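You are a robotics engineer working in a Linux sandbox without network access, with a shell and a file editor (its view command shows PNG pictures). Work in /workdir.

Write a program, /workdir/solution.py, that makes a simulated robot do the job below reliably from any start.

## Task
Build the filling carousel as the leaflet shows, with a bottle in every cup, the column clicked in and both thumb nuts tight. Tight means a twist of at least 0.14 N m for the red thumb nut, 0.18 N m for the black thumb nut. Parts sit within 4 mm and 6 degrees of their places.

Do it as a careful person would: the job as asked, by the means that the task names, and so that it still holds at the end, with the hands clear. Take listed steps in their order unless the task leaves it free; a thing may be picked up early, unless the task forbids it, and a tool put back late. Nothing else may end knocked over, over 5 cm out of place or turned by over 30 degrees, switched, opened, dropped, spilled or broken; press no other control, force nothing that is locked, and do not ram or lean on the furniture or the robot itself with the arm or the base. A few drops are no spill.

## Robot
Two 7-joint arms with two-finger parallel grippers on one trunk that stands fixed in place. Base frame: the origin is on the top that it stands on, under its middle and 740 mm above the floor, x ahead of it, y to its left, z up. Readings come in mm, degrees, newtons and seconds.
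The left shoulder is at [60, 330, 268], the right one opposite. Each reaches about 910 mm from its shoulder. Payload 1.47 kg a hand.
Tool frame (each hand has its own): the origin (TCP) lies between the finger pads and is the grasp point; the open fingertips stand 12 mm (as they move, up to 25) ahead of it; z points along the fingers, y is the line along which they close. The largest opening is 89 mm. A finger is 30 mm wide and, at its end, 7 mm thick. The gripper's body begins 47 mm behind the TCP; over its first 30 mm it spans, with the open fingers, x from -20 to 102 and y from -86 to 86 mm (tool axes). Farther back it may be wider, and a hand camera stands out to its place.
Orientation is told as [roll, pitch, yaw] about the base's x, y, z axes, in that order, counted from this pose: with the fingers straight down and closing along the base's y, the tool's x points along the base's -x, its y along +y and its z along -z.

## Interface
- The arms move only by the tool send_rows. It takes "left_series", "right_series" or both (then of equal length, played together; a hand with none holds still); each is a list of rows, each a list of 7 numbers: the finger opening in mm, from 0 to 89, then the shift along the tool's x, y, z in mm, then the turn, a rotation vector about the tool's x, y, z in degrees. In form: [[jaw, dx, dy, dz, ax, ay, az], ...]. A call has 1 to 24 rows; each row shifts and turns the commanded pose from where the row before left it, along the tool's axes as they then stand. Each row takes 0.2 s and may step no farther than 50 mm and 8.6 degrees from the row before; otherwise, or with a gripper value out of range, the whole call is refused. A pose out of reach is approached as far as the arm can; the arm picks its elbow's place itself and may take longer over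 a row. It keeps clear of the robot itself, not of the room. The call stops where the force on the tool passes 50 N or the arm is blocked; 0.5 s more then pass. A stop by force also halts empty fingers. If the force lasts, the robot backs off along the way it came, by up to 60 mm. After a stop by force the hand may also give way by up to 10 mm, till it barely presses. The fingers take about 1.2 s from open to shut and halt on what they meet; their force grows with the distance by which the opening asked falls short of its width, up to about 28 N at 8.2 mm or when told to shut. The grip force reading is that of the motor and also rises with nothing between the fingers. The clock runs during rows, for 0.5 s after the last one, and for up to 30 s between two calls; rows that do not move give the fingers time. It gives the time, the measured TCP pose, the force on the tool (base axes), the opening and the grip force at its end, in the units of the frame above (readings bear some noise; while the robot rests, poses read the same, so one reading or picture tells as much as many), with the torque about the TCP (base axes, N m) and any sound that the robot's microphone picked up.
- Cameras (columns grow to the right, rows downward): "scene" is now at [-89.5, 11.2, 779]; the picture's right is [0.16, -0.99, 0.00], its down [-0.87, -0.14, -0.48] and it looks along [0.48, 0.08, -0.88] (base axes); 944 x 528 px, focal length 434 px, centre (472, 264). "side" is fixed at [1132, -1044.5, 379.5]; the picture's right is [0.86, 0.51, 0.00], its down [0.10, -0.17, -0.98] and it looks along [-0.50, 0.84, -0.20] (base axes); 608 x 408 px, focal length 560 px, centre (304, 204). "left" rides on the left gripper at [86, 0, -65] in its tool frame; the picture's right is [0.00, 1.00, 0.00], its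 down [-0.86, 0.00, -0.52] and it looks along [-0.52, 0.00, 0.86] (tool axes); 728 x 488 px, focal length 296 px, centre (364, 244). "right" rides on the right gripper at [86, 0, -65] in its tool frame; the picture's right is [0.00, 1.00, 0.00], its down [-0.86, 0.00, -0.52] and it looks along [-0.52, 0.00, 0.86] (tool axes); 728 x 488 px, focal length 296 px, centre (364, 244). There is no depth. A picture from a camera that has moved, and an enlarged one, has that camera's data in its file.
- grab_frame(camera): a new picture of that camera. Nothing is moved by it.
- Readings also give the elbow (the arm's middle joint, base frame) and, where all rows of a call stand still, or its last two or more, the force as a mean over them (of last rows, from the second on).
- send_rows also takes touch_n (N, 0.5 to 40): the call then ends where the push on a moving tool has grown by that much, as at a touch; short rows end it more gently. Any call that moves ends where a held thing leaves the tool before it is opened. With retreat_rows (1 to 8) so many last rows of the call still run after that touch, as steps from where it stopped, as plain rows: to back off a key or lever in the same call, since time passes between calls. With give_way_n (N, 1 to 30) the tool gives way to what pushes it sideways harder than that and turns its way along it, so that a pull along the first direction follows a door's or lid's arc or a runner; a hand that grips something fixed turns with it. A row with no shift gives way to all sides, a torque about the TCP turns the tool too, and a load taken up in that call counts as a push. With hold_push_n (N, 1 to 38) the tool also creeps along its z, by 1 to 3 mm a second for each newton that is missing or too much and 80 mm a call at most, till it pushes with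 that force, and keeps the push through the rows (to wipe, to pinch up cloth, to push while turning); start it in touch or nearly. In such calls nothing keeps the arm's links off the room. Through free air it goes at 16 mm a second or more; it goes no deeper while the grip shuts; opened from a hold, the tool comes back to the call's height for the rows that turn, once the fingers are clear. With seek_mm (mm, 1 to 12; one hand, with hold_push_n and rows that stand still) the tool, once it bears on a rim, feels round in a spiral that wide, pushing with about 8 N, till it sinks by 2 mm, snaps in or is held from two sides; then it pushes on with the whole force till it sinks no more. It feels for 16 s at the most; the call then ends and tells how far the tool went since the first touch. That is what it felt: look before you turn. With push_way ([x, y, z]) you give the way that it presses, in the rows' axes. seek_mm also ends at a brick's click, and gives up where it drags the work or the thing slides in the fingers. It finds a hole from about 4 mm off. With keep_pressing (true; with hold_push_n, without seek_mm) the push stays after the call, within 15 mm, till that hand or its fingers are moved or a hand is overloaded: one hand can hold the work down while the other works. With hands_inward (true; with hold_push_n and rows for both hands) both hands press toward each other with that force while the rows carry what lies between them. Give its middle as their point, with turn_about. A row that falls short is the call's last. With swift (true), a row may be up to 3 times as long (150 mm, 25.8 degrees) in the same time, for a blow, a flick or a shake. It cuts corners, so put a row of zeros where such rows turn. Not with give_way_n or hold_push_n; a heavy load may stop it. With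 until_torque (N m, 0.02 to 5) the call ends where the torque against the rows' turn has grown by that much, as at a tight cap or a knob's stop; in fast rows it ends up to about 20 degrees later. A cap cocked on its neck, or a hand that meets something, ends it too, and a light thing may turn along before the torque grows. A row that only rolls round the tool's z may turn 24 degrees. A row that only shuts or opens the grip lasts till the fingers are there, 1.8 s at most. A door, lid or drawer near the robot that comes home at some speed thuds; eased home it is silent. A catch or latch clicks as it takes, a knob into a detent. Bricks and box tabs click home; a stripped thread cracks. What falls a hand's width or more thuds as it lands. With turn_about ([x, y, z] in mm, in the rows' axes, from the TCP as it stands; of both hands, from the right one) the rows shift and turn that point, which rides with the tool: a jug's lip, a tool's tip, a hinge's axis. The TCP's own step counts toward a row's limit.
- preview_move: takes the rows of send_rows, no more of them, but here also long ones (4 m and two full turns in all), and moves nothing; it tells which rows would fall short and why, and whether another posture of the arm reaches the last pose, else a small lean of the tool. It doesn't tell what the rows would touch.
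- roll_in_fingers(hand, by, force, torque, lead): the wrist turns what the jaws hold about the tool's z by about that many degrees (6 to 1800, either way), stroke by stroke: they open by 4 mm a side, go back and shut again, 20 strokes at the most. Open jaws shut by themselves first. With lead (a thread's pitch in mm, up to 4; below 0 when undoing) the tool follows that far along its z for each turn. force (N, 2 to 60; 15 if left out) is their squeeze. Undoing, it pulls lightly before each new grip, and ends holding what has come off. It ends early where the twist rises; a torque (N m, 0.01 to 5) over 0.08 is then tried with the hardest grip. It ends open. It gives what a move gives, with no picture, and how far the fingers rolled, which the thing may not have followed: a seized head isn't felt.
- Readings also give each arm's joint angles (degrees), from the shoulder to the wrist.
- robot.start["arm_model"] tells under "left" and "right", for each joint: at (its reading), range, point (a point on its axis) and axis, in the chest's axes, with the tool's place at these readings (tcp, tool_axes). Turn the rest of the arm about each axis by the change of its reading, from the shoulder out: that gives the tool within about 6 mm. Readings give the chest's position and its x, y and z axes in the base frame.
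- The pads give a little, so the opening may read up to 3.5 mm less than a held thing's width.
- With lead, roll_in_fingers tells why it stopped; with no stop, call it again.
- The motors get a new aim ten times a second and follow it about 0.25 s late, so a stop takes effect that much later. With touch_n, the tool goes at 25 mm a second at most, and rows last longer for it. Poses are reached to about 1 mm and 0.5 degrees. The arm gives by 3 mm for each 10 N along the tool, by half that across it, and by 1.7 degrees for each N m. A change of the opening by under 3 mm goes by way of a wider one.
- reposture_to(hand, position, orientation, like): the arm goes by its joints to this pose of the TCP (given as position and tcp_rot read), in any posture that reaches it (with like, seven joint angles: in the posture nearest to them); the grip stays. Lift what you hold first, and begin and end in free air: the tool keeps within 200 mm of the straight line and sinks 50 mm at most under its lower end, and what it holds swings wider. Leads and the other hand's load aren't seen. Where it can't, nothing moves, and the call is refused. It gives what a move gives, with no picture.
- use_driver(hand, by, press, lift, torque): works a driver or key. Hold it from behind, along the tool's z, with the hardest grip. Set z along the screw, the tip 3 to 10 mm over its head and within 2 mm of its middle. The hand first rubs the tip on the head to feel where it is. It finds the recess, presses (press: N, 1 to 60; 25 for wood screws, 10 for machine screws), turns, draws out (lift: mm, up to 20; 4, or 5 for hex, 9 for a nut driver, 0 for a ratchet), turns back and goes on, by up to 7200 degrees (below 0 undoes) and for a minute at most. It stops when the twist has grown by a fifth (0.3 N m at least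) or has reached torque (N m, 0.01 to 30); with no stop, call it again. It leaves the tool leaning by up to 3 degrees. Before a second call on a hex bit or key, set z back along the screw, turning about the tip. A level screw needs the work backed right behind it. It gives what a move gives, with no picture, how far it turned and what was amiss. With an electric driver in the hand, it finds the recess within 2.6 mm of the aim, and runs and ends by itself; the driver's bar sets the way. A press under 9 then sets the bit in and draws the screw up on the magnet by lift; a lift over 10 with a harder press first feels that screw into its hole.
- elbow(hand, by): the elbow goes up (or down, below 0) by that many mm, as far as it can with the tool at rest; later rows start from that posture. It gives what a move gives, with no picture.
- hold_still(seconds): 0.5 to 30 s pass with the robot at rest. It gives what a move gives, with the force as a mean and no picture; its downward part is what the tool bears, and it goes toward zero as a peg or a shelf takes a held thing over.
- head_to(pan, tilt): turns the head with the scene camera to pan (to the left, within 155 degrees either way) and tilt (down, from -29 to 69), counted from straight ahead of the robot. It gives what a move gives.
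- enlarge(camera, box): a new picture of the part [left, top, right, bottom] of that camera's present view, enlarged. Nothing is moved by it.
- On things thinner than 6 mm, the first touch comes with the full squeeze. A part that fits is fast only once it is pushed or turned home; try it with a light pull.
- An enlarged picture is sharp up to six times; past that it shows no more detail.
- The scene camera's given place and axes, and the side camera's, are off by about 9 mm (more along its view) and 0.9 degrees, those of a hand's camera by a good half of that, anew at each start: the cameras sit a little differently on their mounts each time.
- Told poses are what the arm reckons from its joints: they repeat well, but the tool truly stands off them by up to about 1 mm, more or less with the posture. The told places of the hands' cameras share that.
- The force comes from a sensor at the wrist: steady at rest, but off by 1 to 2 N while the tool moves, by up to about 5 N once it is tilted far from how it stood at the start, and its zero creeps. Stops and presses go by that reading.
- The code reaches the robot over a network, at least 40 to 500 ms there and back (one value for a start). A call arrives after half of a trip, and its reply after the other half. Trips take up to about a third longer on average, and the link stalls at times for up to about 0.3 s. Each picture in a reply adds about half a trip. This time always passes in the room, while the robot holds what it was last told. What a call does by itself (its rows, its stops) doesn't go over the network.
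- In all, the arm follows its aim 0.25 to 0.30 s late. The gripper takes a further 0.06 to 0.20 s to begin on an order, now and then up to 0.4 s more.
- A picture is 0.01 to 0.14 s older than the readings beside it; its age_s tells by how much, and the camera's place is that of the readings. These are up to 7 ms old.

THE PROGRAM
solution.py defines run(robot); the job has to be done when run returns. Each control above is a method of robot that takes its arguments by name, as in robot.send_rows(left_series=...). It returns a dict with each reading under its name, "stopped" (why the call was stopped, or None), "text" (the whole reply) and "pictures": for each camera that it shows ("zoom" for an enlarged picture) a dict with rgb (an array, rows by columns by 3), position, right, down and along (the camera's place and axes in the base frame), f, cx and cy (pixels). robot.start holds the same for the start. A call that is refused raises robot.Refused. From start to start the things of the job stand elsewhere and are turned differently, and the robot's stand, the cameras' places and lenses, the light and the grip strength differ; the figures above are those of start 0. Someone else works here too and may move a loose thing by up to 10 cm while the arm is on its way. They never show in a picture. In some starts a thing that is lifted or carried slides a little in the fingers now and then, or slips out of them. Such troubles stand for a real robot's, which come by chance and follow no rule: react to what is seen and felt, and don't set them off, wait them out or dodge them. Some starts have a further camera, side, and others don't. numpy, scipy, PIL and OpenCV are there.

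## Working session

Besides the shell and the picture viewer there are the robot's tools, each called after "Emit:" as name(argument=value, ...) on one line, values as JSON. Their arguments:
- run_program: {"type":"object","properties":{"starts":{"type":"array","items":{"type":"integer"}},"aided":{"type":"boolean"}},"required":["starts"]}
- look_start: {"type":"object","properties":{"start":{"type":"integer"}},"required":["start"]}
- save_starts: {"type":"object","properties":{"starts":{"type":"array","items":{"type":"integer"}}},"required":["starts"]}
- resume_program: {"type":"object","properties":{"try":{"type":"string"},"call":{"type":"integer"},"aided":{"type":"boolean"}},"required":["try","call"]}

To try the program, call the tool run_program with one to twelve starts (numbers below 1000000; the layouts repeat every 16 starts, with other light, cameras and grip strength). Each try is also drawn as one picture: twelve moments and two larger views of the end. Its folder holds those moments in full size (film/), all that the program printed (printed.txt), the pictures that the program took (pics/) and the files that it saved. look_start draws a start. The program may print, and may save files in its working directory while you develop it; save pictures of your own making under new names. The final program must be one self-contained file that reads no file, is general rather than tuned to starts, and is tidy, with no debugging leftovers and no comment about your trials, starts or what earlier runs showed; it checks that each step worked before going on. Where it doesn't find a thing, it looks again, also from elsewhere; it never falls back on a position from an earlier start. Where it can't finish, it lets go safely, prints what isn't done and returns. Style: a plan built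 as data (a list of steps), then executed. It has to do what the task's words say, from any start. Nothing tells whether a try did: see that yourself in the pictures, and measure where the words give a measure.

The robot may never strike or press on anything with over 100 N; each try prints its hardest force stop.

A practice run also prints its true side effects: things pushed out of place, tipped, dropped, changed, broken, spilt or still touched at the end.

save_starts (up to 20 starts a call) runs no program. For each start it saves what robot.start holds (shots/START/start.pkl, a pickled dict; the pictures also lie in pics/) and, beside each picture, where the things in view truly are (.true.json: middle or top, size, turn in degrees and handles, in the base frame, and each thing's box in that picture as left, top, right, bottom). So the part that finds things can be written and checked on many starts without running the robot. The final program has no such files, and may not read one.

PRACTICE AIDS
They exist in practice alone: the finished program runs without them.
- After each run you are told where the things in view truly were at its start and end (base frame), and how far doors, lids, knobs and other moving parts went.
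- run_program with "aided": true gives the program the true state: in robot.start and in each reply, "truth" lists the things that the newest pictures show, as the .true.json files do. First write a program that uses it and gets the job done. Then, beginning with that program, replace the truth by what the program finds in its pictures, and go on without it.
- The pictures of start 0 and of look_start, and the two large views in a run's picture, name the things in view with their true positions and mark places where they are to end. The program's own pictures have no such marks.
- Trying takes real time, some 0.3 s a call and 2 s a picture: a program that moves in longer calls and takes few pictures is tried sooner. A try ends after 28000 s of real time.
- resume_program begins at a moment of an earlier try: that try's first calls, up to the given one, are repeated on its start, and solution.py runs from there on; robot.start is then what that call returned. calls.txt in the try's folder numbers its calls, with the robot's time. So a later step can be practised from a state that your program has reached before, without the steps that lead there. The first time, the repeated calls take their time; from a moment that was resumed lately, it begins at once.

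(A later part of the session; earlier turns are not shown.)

```bash
cd /workdir && cat src/a_geometry.py src/b_arm.py src/c_kit.py
```

```text
import copy
import itertools
from collections.abc import Callable
from contextlib import suppress
from dataclasses import dataclass
from functools import cached_property, lru_cache

import cv2
import numpy as np
from scipy.spatial.distance import cdist
from scipy.spatial.transform import Rotation

X, Y, Z = np.eye(3)


# ---------------------------------------------------------------- poses (4 x 4, mm and degrees)

def pose(at=(0, 0, 0), axes=None):
    T = np.eye(4)
    T[:3, 3] = at
    if axes is not None:
        T[:3, :3] = axes
    return T


def shift(x=0.0, y=0.0, z=0.0):
    return pose((x, y, z))


def raised(T, by):
    return shift(z=by) @ T


def backed(T, by):
    return T @ shift(z=-by)


def turn(axis, degrees):
    return pose(axes=cv2.Rodrigues(np.radians(degrees) * np.asarray(axis, float))[0])


def inverse(T):
    return pose(-T[:3, :3].T @ T[:3, 3], T[:3, :3].T)


def apply(T, points):
    return np.asarray(points, float) @ T[:3, :3].T + T[:3, 3]


def unit(v):
    return v / np.maximum(np.linalg.norm(v, axis=-1, keepdims=True), 1e-9)


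def rotation_vector(axes):
    return Rotation.from_matrix(axes).as_rotvec(degrees=True)


def nudge(T, step):
    """T moved by a shift and a rotation vector, both along its own axes."""
    return T @ pose(step[:3], turn(step[3:6], 1)[:3, :3])


def difference(A, B):
    """The step with which nudge takes A to B."""
    D = inverse(A) @ B
    return np.r_[D[:3, 3], rotation_vector(D[:3, :3])]


def gap(A, B):
    return float(np.linalg.norm(A[:3, 3] - B[:3, 3]))


def angle(u, v):
    return float(np.degrees(np.arccos(np.clip(unit(u) @ unit(v), -1, 1))))


def heading(T):
    return float(np.degrees(np.arctan2(T[1, 0], T[0, 0])))


def wrap(degrees, period=360.0):
    return (degrees + period / 2) % period - period / 2


def least_turn(u, v):
    """The least turn that takes the direction u to v."""
    return turn(unit(np.cross(u, v)), angle(u, v))


def between(A, B, share):
    return nudge(A, difference(A, B) * share)


def chain(start, goals, step, swing):
    """Poses along straight lines through the goals, at most step mm and swing degrees apart."""
    poses = []
    for A, B in zip([start, *goals], goals):
        whole = difference(A, B)
        n = max(1, int(np.ceil(max(np.linalg.norm(whole[:3]) / step, np.linalg.norm(whole[3:]) / swing))))
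        poses += [nudge(A, whole * k / n) for k in range(1, n + 1)]
    return poses


# ---------------------------------------------------------------- shapes

AXIS = -500.0
CELL, MARGIN = 0.2, 12.0


class Solid:
    """A profile of (radius, height) corners, anticlockwise, swept round a point or a rectangle."""

    def __init__(self, profile, frame=None, half=(0, 0), cut=False):
        self.profile = np.array(profile, float)
        self.frame = np.eye(4) if frame is None else frame
        self.back = inverse(self.frame)
        self.half = np.array(half, float)
        self.cut = cut
        reach = self.half + self.profile[:, 0].max()
        self.box = np.array([[*-reach, self.profile[:, 1].min()], [*reach, self.profile[:, 1].max()]])
        real = self.profile[self.profile[:, 0] > AXIS]
        self.low, self.high = real.min(0) - MARGIN, real.max(0) + MARGIN
        inside = np.zeros(np.ceil((self.high - self.low) / CELL).astype(int)[::-1] + 1, np.uint8)
        filled = self.profile + np.outer(np.sign(self.profile[:, 1] - self.profile[:, 1].mean()), (0, 2 * cut))
        cv2.fillPoly(inside, [np.round((filled - self.low) / CELL * 8).astype(np.int32)], 1, shift=3)
        self.table = CELL * (cv2.distanceTransform(1 - inside, cv2.DIST_L2, 5)
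                             - np.maximum(cv2.distanceTransform(inside, cv2.DIST_L2, 5) - 1, 0))

    def corners(self):
        return apply(self.frame, list(itertools.product(*self.box.T)))

    def span(self, points, ways):
        """How far along each ray it enters and leaves the solid's box."""
        local = ways @ self.frame[:3, :3]
        ends = (self.box[:, None] - apply(self.back, points)) / np.where(np.abs(local) < 1e-9, 1e-9, local)
        return ends.min(0).max(1), ends.max(0).min(1)

    def distance(self, points):
        p = apply(self.back, points)
        a, b = np.abs(p[:, 0]) - self.half[0], np.abs(p[:, 1]) - self.half[1]
        r = np.hypot(np.maximum(a, 0), np.maximum(b, 0)) + np.minimum(np.maximum(a, b), 0)
        z = np.clip(p[:, 2], self.low[1], self.high[1])
        i = ((np.clip(r, self.low[0], self.high[0]) - self.low[0]) / CELL + 0.5).astype(int)
        near = self.table[((z - self.low[1]) / CELL + 0.5).astype(int), i]
        beyond = np.hypot(np.maximum(r - self.high[0], 0), p[:, 2] - z)
        return np.where(beyond > 0, MARGIN + np.hypot(near - MARGIN, beyond), near)

    def contour(self, r, z, step):
        """Points and tangents of the line that one corner of the profile sweeps."""
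        half, r = self.half + min(r, 0), max(r, 0)
        points, tangents = [], []
        for k in range(4):
            out = turn(Z, 90 * k)[:3, 0]
            along = np.cross(Z, out)
            depth, length = half[k % 2], half[1 - k % 2]
            n = int(np.ceil(2 * length / step))
            s = ((np.arange(n) + 0.5) / max(n, 1) * 2 - 1) * length
            points.append(out * (depth + r) + s[:, None] * along)
            tangents.append(np.tile(along, (n, 1)))
            n = int(round(r * np.pi / 2 / step))
            a = (np.arange(n)[:, None] + 0.5) / max(n, 1) * np.pi / 2
            points.append(out * depth + along * length + r * (np.cos(a) * out + np.sin(a) * along))
            tangents.append(np.cos(a) * along - np.sin(a) * out)
        return apply(self.frame, np.vstack(points) + z * Z), np.vstack(tangents) @ self.frame[:3, :3].T

    def creases(self, step):
        sides = unit(np.roll(self.profile, -1, 0) - self.profile)
        sharp = (np.sum(sides * np.roll(sides, 1, 0), 1) < 0.85) & (self.profile[:, 0] > AXIS)
        return [self.contour(r, z, step) for r, z in self.profile[sharp]]

    def skin(self, step):
        rings = []
        for a, b in zip(self.profile, np.roll(self.profile, -1, 0)):
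            if min(a[0], b[0]) > AXIS:
                rings += list(np.linspace(a, b, int(np.hypot(*(b - a)) / step) + 2))
        return np.vstack([self.contour(r, z, step)[0] for r, z in np.unique(np.round(rings, 1), axis=0)])

    def outlines(self, eye, step):
        """Points and tangents of the lines where the swept walls turn away from the eye."""
        eye = apply(self.back, eye)
        quarters = [(1, 1), (1, -1), (-1, 1), (-1, -1)] if self.half.any() else [(0, 0)]
        lines = []
        for a, b in zip(self.profile, np.roll(self.profile, -1, 0)):
            length = np.hypot(*(b - a))
            if min(a[0], b[0]) < 0 or b[1] - a[1] < 1 or length < step:
                continue
            outward, upward = (b[1] - a[1]) / length, (a[0] - b[0]) / length
            n = int(length / step)
            r, z = (a + (b - a) * ((np.arange(n) + 0.5) / n)[:, None]).T
            for quarter in quarters:
                centre = self.half * quarter
                away = eye[:2] - centre
                cosine = (outward * a[0] + upward * (a[1] - eye[2])) / (outward * np.hypot(*away) + 1e-9)
                for side in (-1, 1) if abs(cosine) < 1 else ():
                    t = np.arctan2(away[1], away[0]) + side * np.arccos(cosine)
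                    out = np.array([np.cos(t), np.sin(t)])
                    if (out * quarter >= 0).all():
                        tangent = self.frame[:3, :3] @ np.r_[-upward * out, outward]
                        lines.append((apply(self.frame, np.c_[centre + r[:, None] * out, z]), np.tile(tangent, (n, 1))))
        return lines


def rod(outline, **how):
    """A solid without a bore, from its outline of (radius, height) corners going up."""
    return Solid([(AXIS, outline[0][1]), *outline, (AXIS, outline[-1][1])], **how)


def block(size, at, round_by=0.0, **how):
    """A box of this size; at is the frame of the middle of its bottom."""
    half = np.array(size[:2]) / 2 - round_by
    return rod([(round_by, 0), (round_by, size[2])], frame=at, half=half, **how)


class Shape:
    """Solids less cuts, and printed rings (x, y, radius, height), with z up as the part is built in."""

    def __init__(self, *solids, marks=(), step=1.5):
        self.solids, self.marks, self.step = solids, marks, step
        corners = np.vstack([s.corners() for s in solids if not s.cut])
        self.low, self.high = corners.min(0), corners.max(0)
        self.middle = (self.low + self.high) / 2
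        self.radius = float(np.linalg.norm(self.high - self.low) / 2)
        lines = [line for s in solids for line in s.creases(step)]
        lines += [rod([(r, 0), (r, 1)], frame=shift(x, y)).contour(r, z, min(step, 1.5)) for x, y, r, z in marks]
        self.lines = self.on_skin(lines)
        skin = np.vstack([s.skin(4 * step) for s in solids if not s.cut])
        self.skin = skin[np.unique(np.round(skin / (2 * step)), axis=0, return_index=True)[1]]

    def distance(self, points):
        d = np.min([s.distance(points) for s in self.solids if not s.cut], axis=0)
        for s in self.solids:
            if s.cut:
                d = np.maximum(d, -s.distance(points))
        return d

    def stray(self, A, B):
        """How far the shape's skin moves at most between two poses."""
        return float(np.linalg.norm(apply(B - A, self.skin), axis=1).max())

    def on_skin(self, lines):
        if not lines:
            return np.zeros((0, 3)), np.zeros((0, 3))
        points, tangents = (np.vstack(part) for part in zip(*lines))
        keep = np.abs(self.distance(points)) < 0.45
        return points[keep], tangents[keep]

    def hides(self, points, eye, skin=-0.35):
        """Which points lie behind the shape for this eye."""
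        way, length = unit(eye - points), np.linalg.norm(eye - points, axis=1)
        hidden = np.zeros(len(points), bool)
        for solid in self.solids:
            if solid.cut:
                continue
            enter, leave = solid.span(points, way)
            enter, leave = np.maximum(enter, 0.6), np.minimum(leave, length)
            rays = np.flatnonzero((leave > enter) & ~hidden)
            if len(rays):
                n = int(np.clip((leave - enter)[rays].max(), 3, 48))
                t = enter[rays, None] + (leave - enter)[rays, None] * np.linspace(0, 1, n) ** 1.3
                probes = (points[rays, None] + t[..., None] * way[rays, None]).reshape(-1, 3)
                inside = np.flatnonzero(solid.distance(probes) < skin)
                for cut in (s for s in self.solids if s.cut):
                    inside = inside[cut.distance(probes[inside]) > -skin]
                hidden[rays[inside // n]] = True
        return hidden

    def edges(self, eye):
        """The points and tangents of the edges that this eye sees."""
        away = eye - self.middle
        return self.edges_from(tuple(np.round(unit(away) * 30)), round(np.log(np.linalg.norm(away)) * 12))

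    @lru_cache(maxsize=3000)
    def edges_from(self, direction, remoteness):
        eye = self.middle + unit(np.array(direction)) * np.exp(remoteness / 12)
        outlines = [line for s in self.solids if not s.cut for line in s.outlines(eye, self.step)]
        points, tangents = (np.vstack(part) for part in zip(self.lines, self.on_skin(outlines)))
        keep = ~self.hides(points, eye)
        return points[keep], tangents[keep]


# ---------------------------------------------------------------- the arms' joints and bodies

DOWN = np.diag([-1.0, 1.0, -1.0])
CROSS = np.array([np.cross(np.eye(3), axis) for axis in np.eye(3)])


def tool_pose(position, rot):
    return pose(position, Rotation.from_euler("xyz", rot, degrees=True).as_matrix() @ DOWN)


def tool_rot(T):
    return Rotation.from_matrix(T[:3, :3] @ DOWN).as_euler("xyz", degrees=True)


class Joints:
    """Forward and inverse kinematics of one arm, from the model that the robot tells."""

    def __init__(self, start, side):
        model = start["arm_model"][side]
        chest = pose(start["chest position"], np.array(start["chest axes"]).T)
        self.zero = np.array(model["at"], float)
        self.low, self.high = np.array(model["range"], float).T
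        self.points = apply(chest, model["point"])
        self.axes = unit(np.array(model["axis"], float) @ chest[:3, :3].T)
        self.tool = tool_pose(start[side + "_position"], start[side + "_tcp_rot"])
        self.cross = self.cross_of(self.axes)

    def forward(self, q):
        """The tool's pose, and a point on each joint's axis with that axis."""
        t = np.radians(q - self.zero)[:, None, None]
        steps = np.tile(np.eye(4), (7, 1, 1))
        steps[:, :3, :3] += np.sin(t) * self.cross + (1 - np.cos(t)) * self.cross @ self.cross
        steps[:, :3, 3] = self.points - np.einsum("nij,nj->ni", steps[:, :3, :3], self.points)
        for k in range(1, 7):
            steps[k] = steps[k - 1] @ steps[k]
        points = np.einsum("nij,nj->ni", steps[:, :3, :3], self.points) + steps[:, :3, 3]
        return steps[6] @ self.tool, points, np.einsum("nij,nj->ni", steps[:, :3, :3], self.axes)

    def rates(self, T, points, axes):
        return np.vstack([np.einsum("nij,nj->in", self.cross_of(axes), (T[:3, 3] - points) / 300), axes.T])

    def solve(self, goal, q, rounds=30):
        """The joint angles that reach the goal with the least motion from q, or None."""
        q = np.array(q, float)
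        for _ in range(rounds):
            T, points, axes = self.forward(q)
            twist = cv2.Rodrigues(goal[:3, :3] @ T[:3, :3].T)[0].ravel()
            error = np.r_[(goal[:3, 3] - T[:3, 3]) / 300, twist]
            if np.abs(error).max() < 1e-3:
                return q
            J = self.rates(T, points, axes)
            step = np.degrees(J.T @ np.linalg.solve(J @ J.T + 1e-3 * np.eye(6), error))
            q += step * min(1, 30 / max(np.abs(step).max(), 1e-9))
        return None

    @staticmethod
    def cross_of(axes):
        return np.einsum("nk,kij->nij", axes, CROSS)

    def slack(self, q):
        """How far the nearest joint is from its end; the elbow is also kept off the straight."""
        return float(min((q - self.low).min(), (self.high - q).min(), q[3] - 22))

    def trace(self, q, poses):
        """The postures that the arm takes when it follows these poses from q, or None if it cannot."""
        postures = []
        for T in poses:
            last, q = q, self.solve(T, q, rounds=8)
            if q is None or np.abs(q - last).max() > 35 or self.slack(q) < min(7, self.slack(last) - 0.1):
                return None
            postures.append(q)
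        return postures

    def postures(self, goal):
        """Postures that reach the goal, with the elbow swung step by step to either side."""
        toward = goal[:3, 3] - 220 * goal[:3, 2] - self.points[1]
        seed = np.array([self.axes[0][2] * np.degrees(np.arctan2(toward[1], toward[0])), 0, 0, 115, 0, 70, 0])
        seed[6] = self.roll_to(goal, seed)
        middle = self.solve(goal, seed)
        if middle is None:
            return []
        found = [middle]
        for sense in (-1, 1):
            q, way = middle, sense * np.array([-1, 0, 1, 0, 0, 0, 0])
            for _ in range(8):
                idle = np.linalg.svd(self.rates(*self.forward(q)))[2][-1]
                way = idle * np.sign(idle @ way)
                q = self.solve(goal, q + 20 * way, rounds=6)
                if q is None:
                    break
                found.append(q)
        return [q for q in (wrap(q) * (1, 1, 1, 0, 1, 1, 1) + q * (0, 0, 0, 1, 0, 0, 0) for q in found) if self.slack(q) > 7]

    def roll_to(self, goal, q):
        T, _, axes = self.forward(q)
        return float(np.degrees(np.arctan2(np.cross(T[:3, 0], goal[:3, 0]) @ axes[6], T[:3, 0] @ goal[:3, 0])))


def fingertip(opening):
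    """How far the fingertips stand ahead of the TCP; the fingers swing on 55 mm links."""
    return np.sqrt(55.0 ** 2 - (opening / 2 - 8.94) ** 2) - 30.04


def balls(a, b, radius, spacing=None):
    """Rows of (x, y, z, radius) along a line."""
    a, b = np.array([*a, radius], float), np.array([*b, radius], float)
    n = int(np.linalg.norm(b - a) / (spacing or radius * 0.7)) + 1
    return a + (b - a) * (np.arange(n + 1) / n)[:, None]


def finger_balls(opening):
    """Both fingers with their links, in the tool's frame."""
    y, tip = opening / 2, fingertip(opening)
    rows = [balls((-13.5, y + out, tip - back), (13.5, y + out, tip - back), 1.5, 4)
            for out, back in [(1.5, 1.5), (5.5, 1.5), (1.5, 6), (5.5, 6), (12.5, 10), (12.5, 15)]]
    rows += [balls((-8, y + 7, tip - back), (8, y + 7, tip - back), 7) for back in (14, 21, 28, 35)]
    rows += [balls((x, y + 12, tip - 42), (x, y + 27, tip - 60), 12) for x in (-5, 5)]
    rows += [balls((x, y + 27, tip - 62), (x, 45, -92), 14) for x in (-5, 5)]
    rows += [balls((x, y + 11, tip - 46), (x, 20, -76), 9) for x in (-8, 8)]
    one = np.vstack(rows)
    return np.vstack([one, one * (1, -1, 1, 1)])


BODY_BALLS = np.vstack([balls((0, -22, -78), (0, 22, -78), 22), balls((0, -18, -108), (0, 18, -108), 40),
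                        balls((0, 0, -125), (0, 0, -160), 44), balls((35, 0, -125), (88, 0, -88), 13),
                        *[balls((22, y, -62), (70, y, -66), 16, 16) for y in (-10, 10)],
                        balls((90, -6, -72), (90, 6, -72), 21), balls((-46, -6, -108), (-46, 6, -108), 30)])


@lru_cache(maxsize=None)
def hand_balls(opening):
    return np.vstack([finger_balls(opening), BODY_BALLS])


def placed(T, rows):
    return np.c_[apply(T, rows[:, :3]), rows[:, 3]]


def link_balls(points, axes):
    """The arm as four groups of balls: the post from its foot up, the upper arm, the forearm and the wrist."""
    shoulder, top, elbow, wrist, flange = points[[1, 2, 3, 4, 6]]
    up, along = unit(top - shoulder), axes[4] * np.sign(axes[4] @ (wrist - elbow))
    bend = wrist - along * ((wrist - elbow) @ along)
    above = flange + axes[6] * ((wrist - flange) @ axes[6])
    lobe = shoulder - 68 * np.sign(shoulder[1]) * axes[1]
    post = [(*shoulder[:2], -10, 64), balls((*shoulder[:2], 32), shoulder, 54)]
    upper = [balls(shoulder, lobe, 52), balls(lobe, lobe + 110 * up, 46), balls(shoulder + 125 * up, top - 30 * up, 54),
             balls(elbow - 38 * axes[3], elbow + 38 * axes[3], 56)]
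    fore = [balls(bend + 50 * along, wrist - 60 * along, 52)]
    end = [balls(wrist - 25 * axes[5], wrist + 25 * axes[5], 50), balls(above, flange, 48)]
    return [np.vstack(group) for group in (post, upper, fore, end)]


def apart(a, b):
    """The least room between two sets of balls."""
    return float((cdist(a[:, :3], b[:, :3]) - a[:, 3:] - b[:, 3]).min())


# ---------------------------------------------------------------- the kit

@dataclass(frozen=True)
class Grip:
    """A stretch of a part's z axis, from low to high, that the jaws can take across this width, from so many sides
    (0 for any) counted from the phase. A grip over the corners may give, as the part turns in the jaws."""
    low: float
    high: float
    width: float
    sides: int = 0
    x: float = 0.0
    phase: float = 0.0
    give: float = 0.0


@dataclass(eq=False)
class Kind:
    """symmetry: how often the part looks the same in one turn about z, 0 for a round one.
    tilts: the turns about y, or (x, y), with which it can lie, the usual one first.
    tips: further tilts, each with a height, from which it falls more upright when it is let go.
    props: the heights of the rails and posts on which it may lie."""
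    name: str
    shape: Shape
    grips: tuple = ()
    colour: str = None
    symmetry: int = 0
    tilts: tuple = (0,)
    tips: tuple = ()
    props: tuple = ()
    two_ended: bool = False
    count: int = 1

    def stance(self, tilt):
        """The part at this tilt on a floor at height 0, with its middle over the origin."""
        T = turn(X, tilt[0]) @ turn(Y, tilt[1]) if isinstance(tilt, tuple) else turn(Y, tilt)
        return shift(*-apply(T, self.shape.middle)[:2], -apply(T, self.shape.skin)[:, 2].min()) @ T

    def rests(self):
        return [self.stance(tilt) for tilt in self.tilts]

    def landings(self):
        """The poses in which the part may be let go, the most upright first."""
        tipping = [raised(self.stance(tilt), height) for tilt, height in self.tips]
        return sorted(self.rests() + tipping, key=lambda T: -round(T[2, 2], 3))

    @cached_property
    def ups(self):
        """The directions in the part's frame that can point up when it rests."""
        spins = [turn(Z, yaw) for yaw in np.arange(0, 360, 360 / (self.symmetry or 180))]
        ups = np.array([(rest @ spin)[2, :3] for rest in self.rests() for spin in spins])
        return np.vstack([ups, -Z]) if self.two_ended else ups

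    @cached_property
    def attitudes(self):
        """Poses with the middle at the origin that cover all the ways in which the part can be turned."""
        tilts = np.degrees(np.arccos(np.linspace(1, 0 if self.two_ended else -1, 150 if self.two_ended else 300)))
        spins = np.arange(0, 360 / (self.symmetry or 360), 15)
        return np.array([turn(Z, 137.5 * k) @ turn(Y, tilt) @ turn(Z, spin) @ shift(*-self.shape.middle)
                         for k, tilt in enumerate(tilts) for spin in spins])

    def turns(self, step=15.0):
        """The turns that leave the part as it is; for a round part they are step degrees apart."""
        spins = [turn(Z, yaw) for yaw in np.arange(0, 360, 360 / self.symmetry if self.symmetry else step)]
        over = shift(z=2 * self.shape.middle[2]) @ turn(X, 180)
        return spins + [over @ T for T in spins if self.two_ended]


def square_tube(outside, inside, low, high, round_by=2.0):
    half = outside / 2 - round_by
    return Solid([(inside / 2 - half, low), (round_by, low), (round_by, high), (inside / 2 - half, high)], half=(half, half))


STUD, SOCKET, PIN_HOLE = shift(-32), shift(83), shift(-32, -73)
PLATE_TOP = 14.0
PITCH = 1.5
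CUPS = [turn(Z, 60 * k) @ shift(52, 0, 4.5) for k in range(6)]
ARM_HOLE = shift(-63)

BASE = Kind("base", Shape(
    block((240, 176, 11), shift(z=3), 8),
    rod([(4.85, 13), (4.85, 51), (3.85, 51), (3.85, 57.8), (2.65, 59)], frame=STUD),
    Solid([(-5.5, 13), (3, 13), (3, 44), (-5.5, 44)], SOCKET, (14, 14)),
    marks=[(-32, -73, 5, PLATE_TOP), (-32, -73, 8.6, PLATE_TOP)], step=2.5), symmetry=1)

RING = Kind("thrust ring", Shape(Solid([(6.3, 0), (20, 0), (20, 5), (6.3, 5), (5.3, 4), (5.3, 1)])),
            (Grip(0, 5, 40),), "yellow", props=(13,), two_ended=True)

TURNTABLE = Kind("turntable", Shape(
    Solid([(5.4, 0), (78, 0), (78, 5), (15, 5), (15, 30), (5.4, 30)]),
    *[Solid([(19, -0.5), (21, -0.5), (21, 18.5), (19, 18.5)], cup) for cup in CUPS],
    *[block((20, 10.6, 5), turn(Z, 60 * k + 30) @ shift(77.5), cut=True) for k in range(6)], step=2.5),
    (Grip(12, 30, 30),), "blue", symmetry=6, props=(12,))

NUT_SHAPE = Shape(Solid([(4.5, 0), (13.4, 0), (13.4, 16), (AXIS, 16), (AXIS, 10), (4.5, 10)]))
NUT_TIPS = ((15, 2), (30, 0), (30, 6), (90, 10))
RED_NUT = Kind("red thumb nut", NUT_SHAPE, (Grip(0, 16, 27.3),), "red", tilts=(0, 180, 90), tips=NUT_TIPS)
BLACK_NUT = Kind("black thumb nut", NUT_SHAPE, (Grip(0, 16, 27.3),), "black", tilts=(0, 180, 90), tips=NUT_TIPS)

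PIN = Kind("index pin", Shape(rod([(3.3, 0), (4.5, 1.5), (4.5, 22.5), (8, 22.5), (8, 42.3), (6.3, 44)])),
           (Grip(23, 43, 16),), "yellow", tilts=(0, 90, 180), tips=((90, 10),))

BOTTLE = Kind("bottle", Shape(
    Solid([(AXIS, 0), (15, 0), (17, 2), (17, 52), (15.5, 57), (10, 62), (9.6, 63.5), (11, 63.5), (11, 65.5),
           (9.6, 65.5), (9.6, 80), (7.6, 80), (7.6, 62), (AXIS, 62)]),
    marks=[(0, 0, 17.1, z) for z in (27.2, 28.8, 38.7, 40.3)]),
    (Grip(66, 80, 19.2), Grip(5, 52, 34)), "glass", tilts=(0, 90), count=6)

COLUMN = Kind("column", Shape(
    rod([(-0.9, 0), (0.6, 2.2), (0.6, 28.6), (3.6, 28.6), (3.6, 34.2), (0.6, 34.2), (0.6, 132.3), (-0.9, 134.3)], half=(7.4, 7.4)),
    rod([(3.75, 133), (3.75, 144), (2.75, 145)])),
    (Grip(40, 133, 16, 4),), "metal", symmetry=4, tilts=(90, 0), props=(11,))

TUBE = Kind("spacer tube", Shape(square_tube(24, 17.2, 0, 70)),
            (Grip(0, 70, 24, 4), *[Grip(0, 70, width, 4, phase=phase, give=width - 24)
                                   for width, phase in ((28.5, 15), (28.5, 75), (31.3, 30), (31.3, 60), (32.3, 45))]),
            "green", symmetry=4, tilts=(0, 90), two_ended=True)

ARM = Kind("funnel arm", Shape(block((92.7, 30, 12), shift(-31.35), 4), square_tube(25.6, 17, 11, 30),
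                               rod([(9.7, 0), (9.7, 12)], frame=ARM_HOLE, cut=True), block((17, 17, 12), shift(), cut=True)),
           (Grip(13, 30, 25.6, 4), Grip(0, 12, 30, 2, -31)), "orange", symmetry=1,
           tilts=(0, (90, 0), (-90, 0), (180, -15)), tips=((55, 0), (-55, 0), (65, 12), (-65, 12)), props=(8, 12))

FUNNEL = Kind("funnel", Shape(Solid([(3, 0), (4.4, 0), (4.8, 11), (9.15, 14), (9.15, 25), (13, 25), (13, 27), (25.65, 48),
                                     (25.65, 58), (24, 58), (24, 49), (7, 24), (3, 14)])),
              (Grip(48, 58, 51.3), Grip(13, 25, 18.3)), "cream", tilts=(0, 72, 180), tips=((85, 5), (85, 18)), props=(6,))

STRAINER = Kind("strainer", Shape(Solid([(AXIS, 0), (21.6, 0), (22.8, 1.5), (22.8, 6), (26, 6), (26, 18), (23.8, 18),
                                         (23.8, 8), (20.8, 8), (20.8, 2), (AXIS, 2)])),
                (Grip(6, 18, 52),), "purple", tilts=(0, 180), tips=((60, 0), (75, 8), (75, 18)))

LID = Kind("lid", Shape(rod([(21.6, 0), (22.8, 1.5), (22.8, 6), (26, 6), (26, 9), (7, 9), (7, 25)])),
           (Grip(10, 25, 14), Grip(5, 10, 52)), "teal", tilts=(0, 180, 140), tips=((55, 0), (75, 15)))

SHEET = shift(-1, 0, 2) @ turn(Y, -30)
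SHEET_BALLS = placed(SHEET, np.vstack([balls((0, -196, z), (0, 196, z), 10, 12) for z in np.linspace(14, 283, 23)]))
LEAFLET = Kind("leaflet", Shape(
    block((190, 420, 2), shift(-95)), block((3, 420, 297), SHEET),
    *[block((4, 4, 190), shift(x, y, 2) @ turn(Y, lean)) for x, lean in ((-178, 18), (-125, 3), (-65, -14)) for y in (-125, 125)],
    step=6), symmetry=1)


def tray(bore, *fittings):
    """A tray with blocks (length, width, top, x, y) on its floor; the first has a bore of this radius."""
    pan = Solid([(AXIS, 0), (8, 0), (8, 11.6), (5.4, 11.6), (5.4, 4), (AXIS, 4)], half=(152, 112))
    blocks = [block((a, b, top - 3), shift(x, y, 3)) for a, b, top, x, y in fittings]
    hole = rod([(bore, 6), (bore, fittings[0][2])], frame=shift(*fittings[0][3:]), cut=True)
    return Kind("tray", Shape(pan, *blocks, hole, step=4), symmetry=1)


TRAYS = (tray(10, (32, 32, 32, 30, -80), (45, 8, 12, 115, -42), (45, 8, 12, 115, 25)),
         tray(5, (30, 30, 20, 90, 88), (140, 8, 12, 75, 5), (140, 8, 12, 75, -65), (34, 8, 14, -125, 35), (34, 8, 14, -125, -52),
              (20, 20, 13, -55, -80)))

PARTS = (TURNTABLE, ARM, TUBE, STRAINER, LID, RED_NUT, RING, PIN, FUNNEL, COLUMN, BLACK_NUT, BOTTLE)
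```

```bash
cd /workdir && cat src/d_vision.py src/e_scene.py
```

```text
# ---------------------------------------------------------------- pictures

RIM = np.array([turn(Z, degrees)[:2, 0] for degrees in range(0, 360, 30)])


class Camera:
    """What has been learnt about one camera: how it sits off its told place, its colour for grey, and a screen of balls
    that stands in its way."""

    def __init__(self, name):
        self.name = name
        self.mount = np.zeros(6)
        self.white = np.ones(3)
        self.screen = np.zeros((0, 4))


class View:
    """One picture with its camera's place; blockers are the robot's balls at that moment."""

    def __init__(self, picture, camera, blockers=None):
        self.camera, self.rgb, self.f = camera, picture["rgb"], picture["f"]
        self.centre = np.array([picture["cx"], picture["cy"]]) - 0.5
        self.size = np.array(self.rgb.shape[1::-1])
        left, _, right = np.linalg.svd(np.array([picture["right"], picture["down"], picture["along"]]).T)
        self.told = pose(picture["position"], left @ right)
        self.blockers = np.zeros((0, 4)) if blockers is None else blockers
        self.update()

    @cached_property
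    def halved(self):
        view = copy.copy(self)
        view.__dict__ = {name: vars(self)[name] for name in ("camera", "told", "blockers")}
        view.rgb = cv2.resize(self.rgb[:self.size[1] // 2 * 2, :self.size[0] // 2 * 2], None, fx=0.5, fy=0.5, interpolation=cv2.INTER_AREA)
        view.f, view.centre, view.size = self.f / 2, (self.centre - 0.5) / 2, self.size // 2
        view.update()
        return view

    def at_most(self, scale, point):
        """This view, shrunk till it has no more than so many pixels to the millimetre at the point."""
        return self.halved.at_most(scale, point) if self.scale(point) > scale and self.size[1] > 100 else self

    def update(self):
        if "halved" in vars(self):
            self.halved.update()
        self.frame = nudge(self.told, self.camera.mount)
        self.back, self.eye = inverse(self.frame), self.frame[:3, 3]
        self.depths = np.full(self.size[::-1] // 4 + 1, 1e4, np.float32)
        local = placed(self.back, np.vstack([self.blockers, self.camera.screen]))
        centres, radii = local[:, :3], local[:, 3]
        across = unit(np.cross(centres, (1, 0.3, 0.1)))
        round_about = RIM[:, :1] * across[:, None] + RIM[:, 1:] * np.cross(unit(centres), across)[:, None]
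        reach = (radii + 1) / np.sqrt(np.maximum((centres ** 2).sum(1) - radii ** 2, 1))
        rays = unit(centres)[:, None] + 1.03 * reach[:, None, None] * round_about
        rims = rays[..., :2] / np.maximum(rays[..., 2:], 0.05) * self.f + self.centre
        shown = (centres[:, 2] > 8) & (rims.max(1) > 0).all(1) & (rims.min(1) < self.size).all(1)
        for k in sorted(np.flatnonzero(shown), key=lambda k: -centres[k, 2]):
            cv2.fillConvexPoly(self.depths, cv2.convexHull(rims[k].astype(np.int32)), float(centres[k, 2]), shift=2)

    def project(self, points):
        local = apply(self.back, points)
        return local[..., :2] / np.maximum(local[..., 2:], 1) * self.f + self.centre

    def scale(self, point):
        """Pixels to the millimetre at this point."""
        return self.f / np.maximum(apply(self.back, point)[..., 2], 20)

    def shows(self, points, margin=4):
        """Which points lie in the picture and not behind the robot."""
        pixels, depth = self.project(points), apply(self.back, points)[..., 2]
        inside = (pixels > margin).all(-1) & (pixels < self.size - 1 - margin).all(-1) & (depth > 20)
        return inside & (depth < lookup(self.depths, pixels / 4))

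    @cached_property
    def slopes(self):
        image = cv2.GaussianBlur(np.sqrt(self.rgb.astype(np.float32) + 4) * 16, (0, 0), 0.8)
        return [cv2.Scharr(image, cv2.CV_32F, *order) / 32 for order in ((1, 0), (0, 1))]

    @cached_property
    def grain(self):
        """The slope at which an edge counts half."""
        return max(2.5 * float(np.median(np.sqrt(sum(s[::4, ::4] ** 2 for s in self.slopes).sum(2)))), 2.0)

    @cached_property
    def field(self):
        """At each pixel, how clear its edge is (length) and twice the direction of its slope (angle)."""
        doubled = ((self.slopes[0] + 1j * self.slopes[1]) ** 2).sum(2)
        return (doubled / (np.abs(doubled) + self.grain ** 2)).astype(np.complex64)

    @cached_property
    def busy(self):
        return cv2.GaussianBlur(np.abs(self.field), (0, 0), 3)

    def tints(self, pixels):
        """Hue, saturation and brightness at these pixels."""
        rgb = lookup(self.smooth, pixels).reshape(1, -1, 3) / self.camera.white
        return cv2.cvtColor(rgb.astype(np.float32), cv2.COLOR_RGB2HSV)[0].T

    @cached_property
    def smooth(self):
        return cv2.blur(self.rgb, (3, 3))

    def edges_across(self, pixels, normals, reach):
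        """For each pixel, the offsets along its normal of the clearest edges within reach, and how clear they are."""
        stride = max(0.5, reach / 24)
        offsets = np.arange(-reach - stride, reach + 1.5 * stride, stride)
        probes = (pixels[:, None] + normals[:, None] * offsets[:, None]).astype(np.float32)
        along = np.c_[-normals[:, 1], normals[:, 0]][:, None].astype(np.float32)
        dx, dy = (sum(cv2.remap(s, probes + k * along, None, cv2.INTER_LINEAR) for k in (-1.5, 0, 1.5)) / 3 for s in self.slopes)
        nx, ny = normals.T[:, :, None, None].astype(np.float32)
        across, lengthwise = ((dx * nx + dy * ny) ** 2).sum(2), ((dx * ny - dy * nx) ** 2).sum(2)
        slope = np.sqrt(across)
        peak = (slope[:, 1:-1] >= slope[:, 2:]) & (slope[:, 1:-1] > slope[:, :-2])
        clear = np.maximum(across - 2 * lengthwise, 0) / (across + self.grain ** 2) * (0.6 + 0.4 * slope / (slope + 5 * self.grain))
        clear = clear[:, 1:-1] * peak
        best = np.argsort(-clear, axis=1)[:, :5]
        before, top, after = (np.take_along_axis(slope, best + k, 1) for k in range(3))
        fine = np.clip((before - after) / np.minimum(before - 2 * top + after, -1e-6), -1, 1) * stride / 2
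        return offsets[best + 1] + fine, np.take_along_axis(clear, best, 1)


def lookup(image, pixels):
    columns = np.clip(pixels[..., 0] + 0.5, 0, image.shape[1] - 1).astype(np.intp)
    rows = np.clip(pixels[..., 1] + 0.5, 0, image.shape[0] - 1).astype(np.intp)
    return image[rows, columns]


def seen_edges(view, shape, T, hidden=None):
    """The shape's edge points that the view shows (in the shape's frame), with their pixels and normals."""
    points, tangents = shape.edges(apply(inverse(T), view.eye))
    placed_points = apply(T, points)
    keep = view.shows(placed_points)
    if hidden and keep.any():
        keep[keep] = ~hidden(placed_points[keep], view.eye)
    pixels = view.project(placed_points[keep])
    along = unit(view.project(apply(T, points[keep] + 0.1 * tangents[keep])) - pixels)
    return points[keep], pixels, np.c_[-along[:, 1], along[:, 0]], len(points)


def evenness(normals):
    """Weights that let edges of a rare direction count for more than those of a common one."""
    alike = np.abs(normals @ normals[::max(1, len(normals) // 60)].T) ** 8
    weights = 1 / np.sqrt(alike.mean(1) + 0.03)
    return weights / weights.sum()


def slide_rates(view, points, normals):
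    """How far each point's pixel goes along its normal for each mm that the point moves, in the camera's axes."""
    local = apply(view.back, points)
    rates = np.c_[normals, -(normals * local[:, :2]).sum(1) / local[:, 2]]
    return rates * view.f / local[:, 2:], local


# ---------------------------------------------------------------- fitting a shape to pictures

def fit(views, shape, start, spread, hidden=None, reaches=(5.0, 2.0, 0.8), axes=None, mount=False):
    """The pose near start at which the shape's edges lie best on those in the views.

    spread: how far the pose may plausibly be off, as three shifts and three turns, along the axes of the
    frame axes (the base's, at the shape's middle, unless given). With mount, the camera's seat is fitted too.
    """
    axes = pose(apply(start, shape.middle)) if axes is None else axes
    stiffness = np.r_[1 / np.maximum(spread, 1e-3) ** 2, [1 / 4 ** 2, 1 / 4 ** 2, 1 / 9 ** 2, 3, 3, 3] * mount]
    camera, inside = views[0].camera, inverse(axes) @ start
    state = np.r_[np.zeros(6), camera.mount if mount else []]
    for reach in reaches:
        moved = nudge(axes, state)
        T, blocks = moved @ inside, []
        for view in views:
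            view = view.at_most(max(14 / reach, 1.5), apply(T, shape.middle))
            points, pixels, normals, _ = seen_edges(view, shape, T, hidden)
            if len(points) < 8:
                continue
            scale = float(view.scale(apply(T, shape.middle)))
            offsets, clear = view.edges_across(pixels, normals, max(2.0, reach * scale))
            rates, local = slide_rates(view, apply(T, points), normals)
            pull = rates @ (view.back @ moved)[:3, :3]
            columns = [pull, np.radians(np.cross(apply(inside, points), pull))]
            columns += [-rates, -np.radians(np.cross(local, rates))] * mount
            sharp = np.full(len(points), np.hypot(0.5, 0.2 * scale))
            blocks.append((np.hstack(columns), offsets, clear, sharp, np.full(len(points), reach * scale / 2)))
        if not blocks:
            break
        rates, offsets, clear, sharp, wide = (np.concatenate(part) for part in zip(*blocks))
        step = np.zeros(len(state))
        for share in (1, 1, 0.8, 0.65, 0.5, 0.4, 0.4):
            window = np.maximum(wide * share, sharp)
            votes = clear * np.exp(-0.5 * ((offsets - (rates @ step)[:, None]) / window[:, None]) ** 2)
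            total = votes.sum(1)
            weights = total / (total + 0.15) / (8 * window * sharp)
            wanted = (votes * offsets).sum(1) / (total + 1e-9)
            step = np.linalg.solve(rates.T @ (rates * weights[:, None]) + np.diag(stiffness),
                                   rates.T @ (weights * wanted) - stiffness * state)
        state = state + step
        if mount:
            camera.mount = state[6:]
            for view in views:
                view.update()
    return nudge(axes, state) @ inside


@lru_cache(maxsize=None)
def template(shape, azimuth, elevation):
    """A thinned set of the edges that are seen from far off in this direction, with their weights."""
    way = apply(turn(Z, azimuth) @ turn(Y, -elevation), X)
    points, tangents = shape.edges(shape.middle + max(400, 2 * shape.radius) * way)
    every = max(1, len(points) // int(50 + shape.radius))
    points, tangents = points[::every], tangents[::every]
    return points, tangents, evenness(unit(np.cross(tangents, way)))


def sweep(view, shape, T, spots):
    """How well the shape's edges agree with the view when it is shifted from T by each of these nearby spots."""
    centre = spots.mean(0)
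    way = unit(apply(inverse(T), view.eye - centre) - shape.middle)
    points, tangents, weights = template(shape, 15 * round(np.degrees(np.arctan2(way[1], way[0])) / 15),
                                         10 * round(np.degrees(np.arcsin(way[2])) / 10))
    ends = [view.project(apply(T, points + k * tangents) + centre) for k in (0, 1)]
    along = unit(ends[1] - ends[0]) @ (1, 1j)
    local = (apply(view.back @ T, points).astype(np.float32).T[:, None]
             + (spots @ view.back[:3, :3].T).astype(np.float32).T[:, :, None])
    near = np.float32(view.f) / np.maximum(local[2], 1)
    pixels = np.stack([local[0] * near + np.float32(view.centre[0]), local[1] * near + np.float32(view.centre[1])], -1)
    found = cv2.remap(view.field.view(np.float32).reshape(*view.field.shape, 2), pixels, None, cv2.INTER_LINEAR)
    return (found.view(np.complex64)[..., 0] @ (-np.conj(along) ** 2 * weights).astype(np.complex64)).real


def choose_views(views, weights, most):
    """The weights (views by places) with all set to zero but the best few for each place, one from each standpoint."""
    weights = weights + 1e-6 * np.arange(len(views))[:, None] * (weights > 0)
    eyes = np.array([view.eye for view in views])
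    weights = weights * (weights >= np.array([weights[same].max(0) for same in cdist(eyes, eyes) < 5]))
    return weights * (weights >= np.sort(weights, axis=0)[-min(most, len(views))])


def best_views(views, points, most=6):
    """The views that show these points best."""
    weights = np.array([[view.shows(points).mean() ** 2 * np.sqrt(view.scale(points.mean(0)))] for view in views])
    return [view for view, weight in zip(views, choose_views(views, weights, most)[:, 0]) if weight > 0.02]


def tally(views, shape, stances, spots, scale=1.3):
    """For each stance and each spot, how well the shape's edges agree with the views when it is shifted there."""
    tiles = np.unique(spots[:, :2] // 120, axis=0, return_inverse=True)[1].ravel()
    middles = spots + np.mean([apply(T, shape.middle) for T in stances], axis=0)
    ends = middles[:, None] + min(0.6 * shape.radius, 30) * np.array([0 * X, X, -X, Y, -Y, Z])
    weights = np.array([view.shows(ends).mean(1) ** 3 * np.sqrt(np.minimum(view.scale(middles), 1.5)) for view in views])
    weights = choose_views(views, weights * (weights > 0.1), 4)
    scores = np.zeros((len(stances), len(spots)), np.float32)
    for view, weight in zip(views, weights):
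        for tile in np.unique(tiles[weight > 0]):
            some = np.flatnonzero((tiles == tile) & (weight > 0))
            coarse = view.at_most(scale, middles[some].mean(0))
            for k, T in enumerate(stances):
                scores[k, some] += weight[some] * sweep(coarse, shape, T, spots[some])
    return scores / (weights.sum(0) + 0.3)


def search(views, shape, stances, spots, most):
    """The best poses of the shape in different places, as (score, pose), over all stances shifted by all spots."""
    scores = tally(views, shape, stances, spots)
    return [(float(scores[:, k].max()), shift(*spots[k]) @ stances[scores[:, k].argmax()]) for k in peaks(scores.max(0), spots, most)]


def peaks(scores, spots, most):
    """The indices of the best few spots that lie apart from each other."""
    found = []
    while len(found) < most and scores.max(initial=0) > 0:
        found.append(scores.argmax())
        scores = scores * (np.linalg.norm(spots - spots[found[-1]], axis=1) >= 12)
    return found


def grid(low, high, step):
    xs, ys = np.meshgrid(*(np.arange(a, b + step / 2, step) for a, b in zip(low, high)))
    return np.c_[xs.ravel(), ys.ravel(), np.zeros(xs.size)]


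def agreement(views, shape, T, hidden=None):
    """How well the shape's edges are borne out at T (about 0 by chance, 1 at best), and in how many whole views."""
    total = weight = seen = 0.0
    for view in views:
        view = view.at_most(3.0, apply(T, shape.middle))
        points, pixels, normals, whole = seen_edges(view, shape, T, hidden)
        if len(points) >= max(8, 0.15 * whole):
            scale = float(view.scale(apply(T, shape.middle)))
            slack = max(0.5, 0.3 * scale)
            doubled = (normals @ (1, 1j)) ** 2
            found = np.max([(lookup(view.field, pixels + k * slack * normals) * doubled.conj()).real for k in (-1, 0, 1)], axis=0)
            share = len(points) / whole * min(scale, 1.5)
            total, weight, seen = total + share * (found @ evenness(normals)), weight + share, seen + len(points) / whole
    return total / (weight + 0.1), seen


# ---------------------------------------------------------------- what stands where

WALL_X = -176.0
ARM_POSTS = np.vstack([balls((60, y, 30), (60, y, 268), 54) for y in (-330, 330)])
HEAD_POST = np.vstack([balls((-50, 0, 0), (-55, 0, 120), 60), balls((-60, 0, 120), (-115, 0, 700), 38), (-100, 0, 770, 70)])


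class Trouble(Exception):
    """A step did not work out as planned."""


class Lost(Trouble):
    """A part is not where it was thought to be."""

    def __init__(self, words, thing):
        super().__init__(words)
        self.thing = thing


@dataclass(eq=False)
class Thing:
    kind: Kind
    pose: np.ndarray
    built: bool = False

    @property
    def middle(self):
        return apply(self.pose, self.kind.shape.middle)


class Scene:
    def __init__(self):
        self.things = []

    def all(self, kind):
        return [thing for thing in self.things if thing.kind is kind]

    def one(self, kind):
        return next(iter(self.all(kind)), None)

    def missing(self, kind):
        return kind.count - len(self.all(kind))

    def loose(self, *kinds):
        return [thing for thing in self.things if thing.kind in (kinds or PARTS) and not thing.built]

    def move_base(self, T):
        """Sets the base at this pose, with all that is built on it."""
        moved = T @ inverse(self.one(BASE).pose)
        for thing in self.things:
            if thing.built:
                thing.pose = moved @ thing.pose

    def room(self, rows, skip=(), table=True):
        """The room between each ball and the nearest thing, the table or the wall; 40 mm at most."""
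        points, radii = rows[:, :3], rows[:, 3]
        room = np.minimum(points[:, 0] - WALL_X - radii, 40)
        if table:
            room = np.minimum(room, points[:, 2] - radii)
        low, high = points.min(0) - radii.max() - 40, points.max(0) + radii.max() + 40
        for thing in self.things:
            shape, middle = thing.kind.shape, thing.middle
            if thing in skip or (middle + shape.radius < low).any() or (middle - shape.radius > high).any():
                continue
            local = apply(inverse(thing.pose), points)
            near = np.maximum(local - shape.high, shape.low - local).max(1) - radii < room
            if near.any():
                room[near] = np.minimum(room[near], shape.distance(local[near]) - radii[near])
        return room

    def point_room(self, points, skip=(), table=True):
        return self.room(np.c_[points, np.zeros(len(points))], skip, table)

    def floor(self, spots):
        """The spots raised to the top of the tray, the base plate or the built-in turntable that lies there."""
        spots = spots * (1, 1, 0)
        for thing in self.things:
            height = {BASE: PLATE_TOP, TRAYS[0]: 4, TRAYS[1]: 4, TURNTABLE: 24 * thing.built}.get(thing.kind)
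            if height:
                on = thing.kind.shape.distance(apply(inverse(thing.pose), spots * (1, 1, 0) + (height - 1.5) * Z)) < 0
                spots[on, 2] = np.maximum(spots[on, 2], height)
        return spots

    def hider(self, *skip):
        return lambda points, eye: self.hides(points, eye, skip)

    def hides(self, points, eye, skip=()):
        """Which points lie behind some thing for this eye."""
        hidden = np.zeros(len(points), bool)
        way = unit(points - eye)
        for thing in self.things:
            if thing not in skip and len(points):
                shape, toward = thing.kind.shape, thing.middle - eye
                if toward @ toward - (way @ toward).max() ** 2 < shape.radius ** 2:
                    back = inverse(thing.pose)
                    hidden |= shape.hides(apply(back, points), apply(back, eye), skin=-0.5)
        return hidden
```

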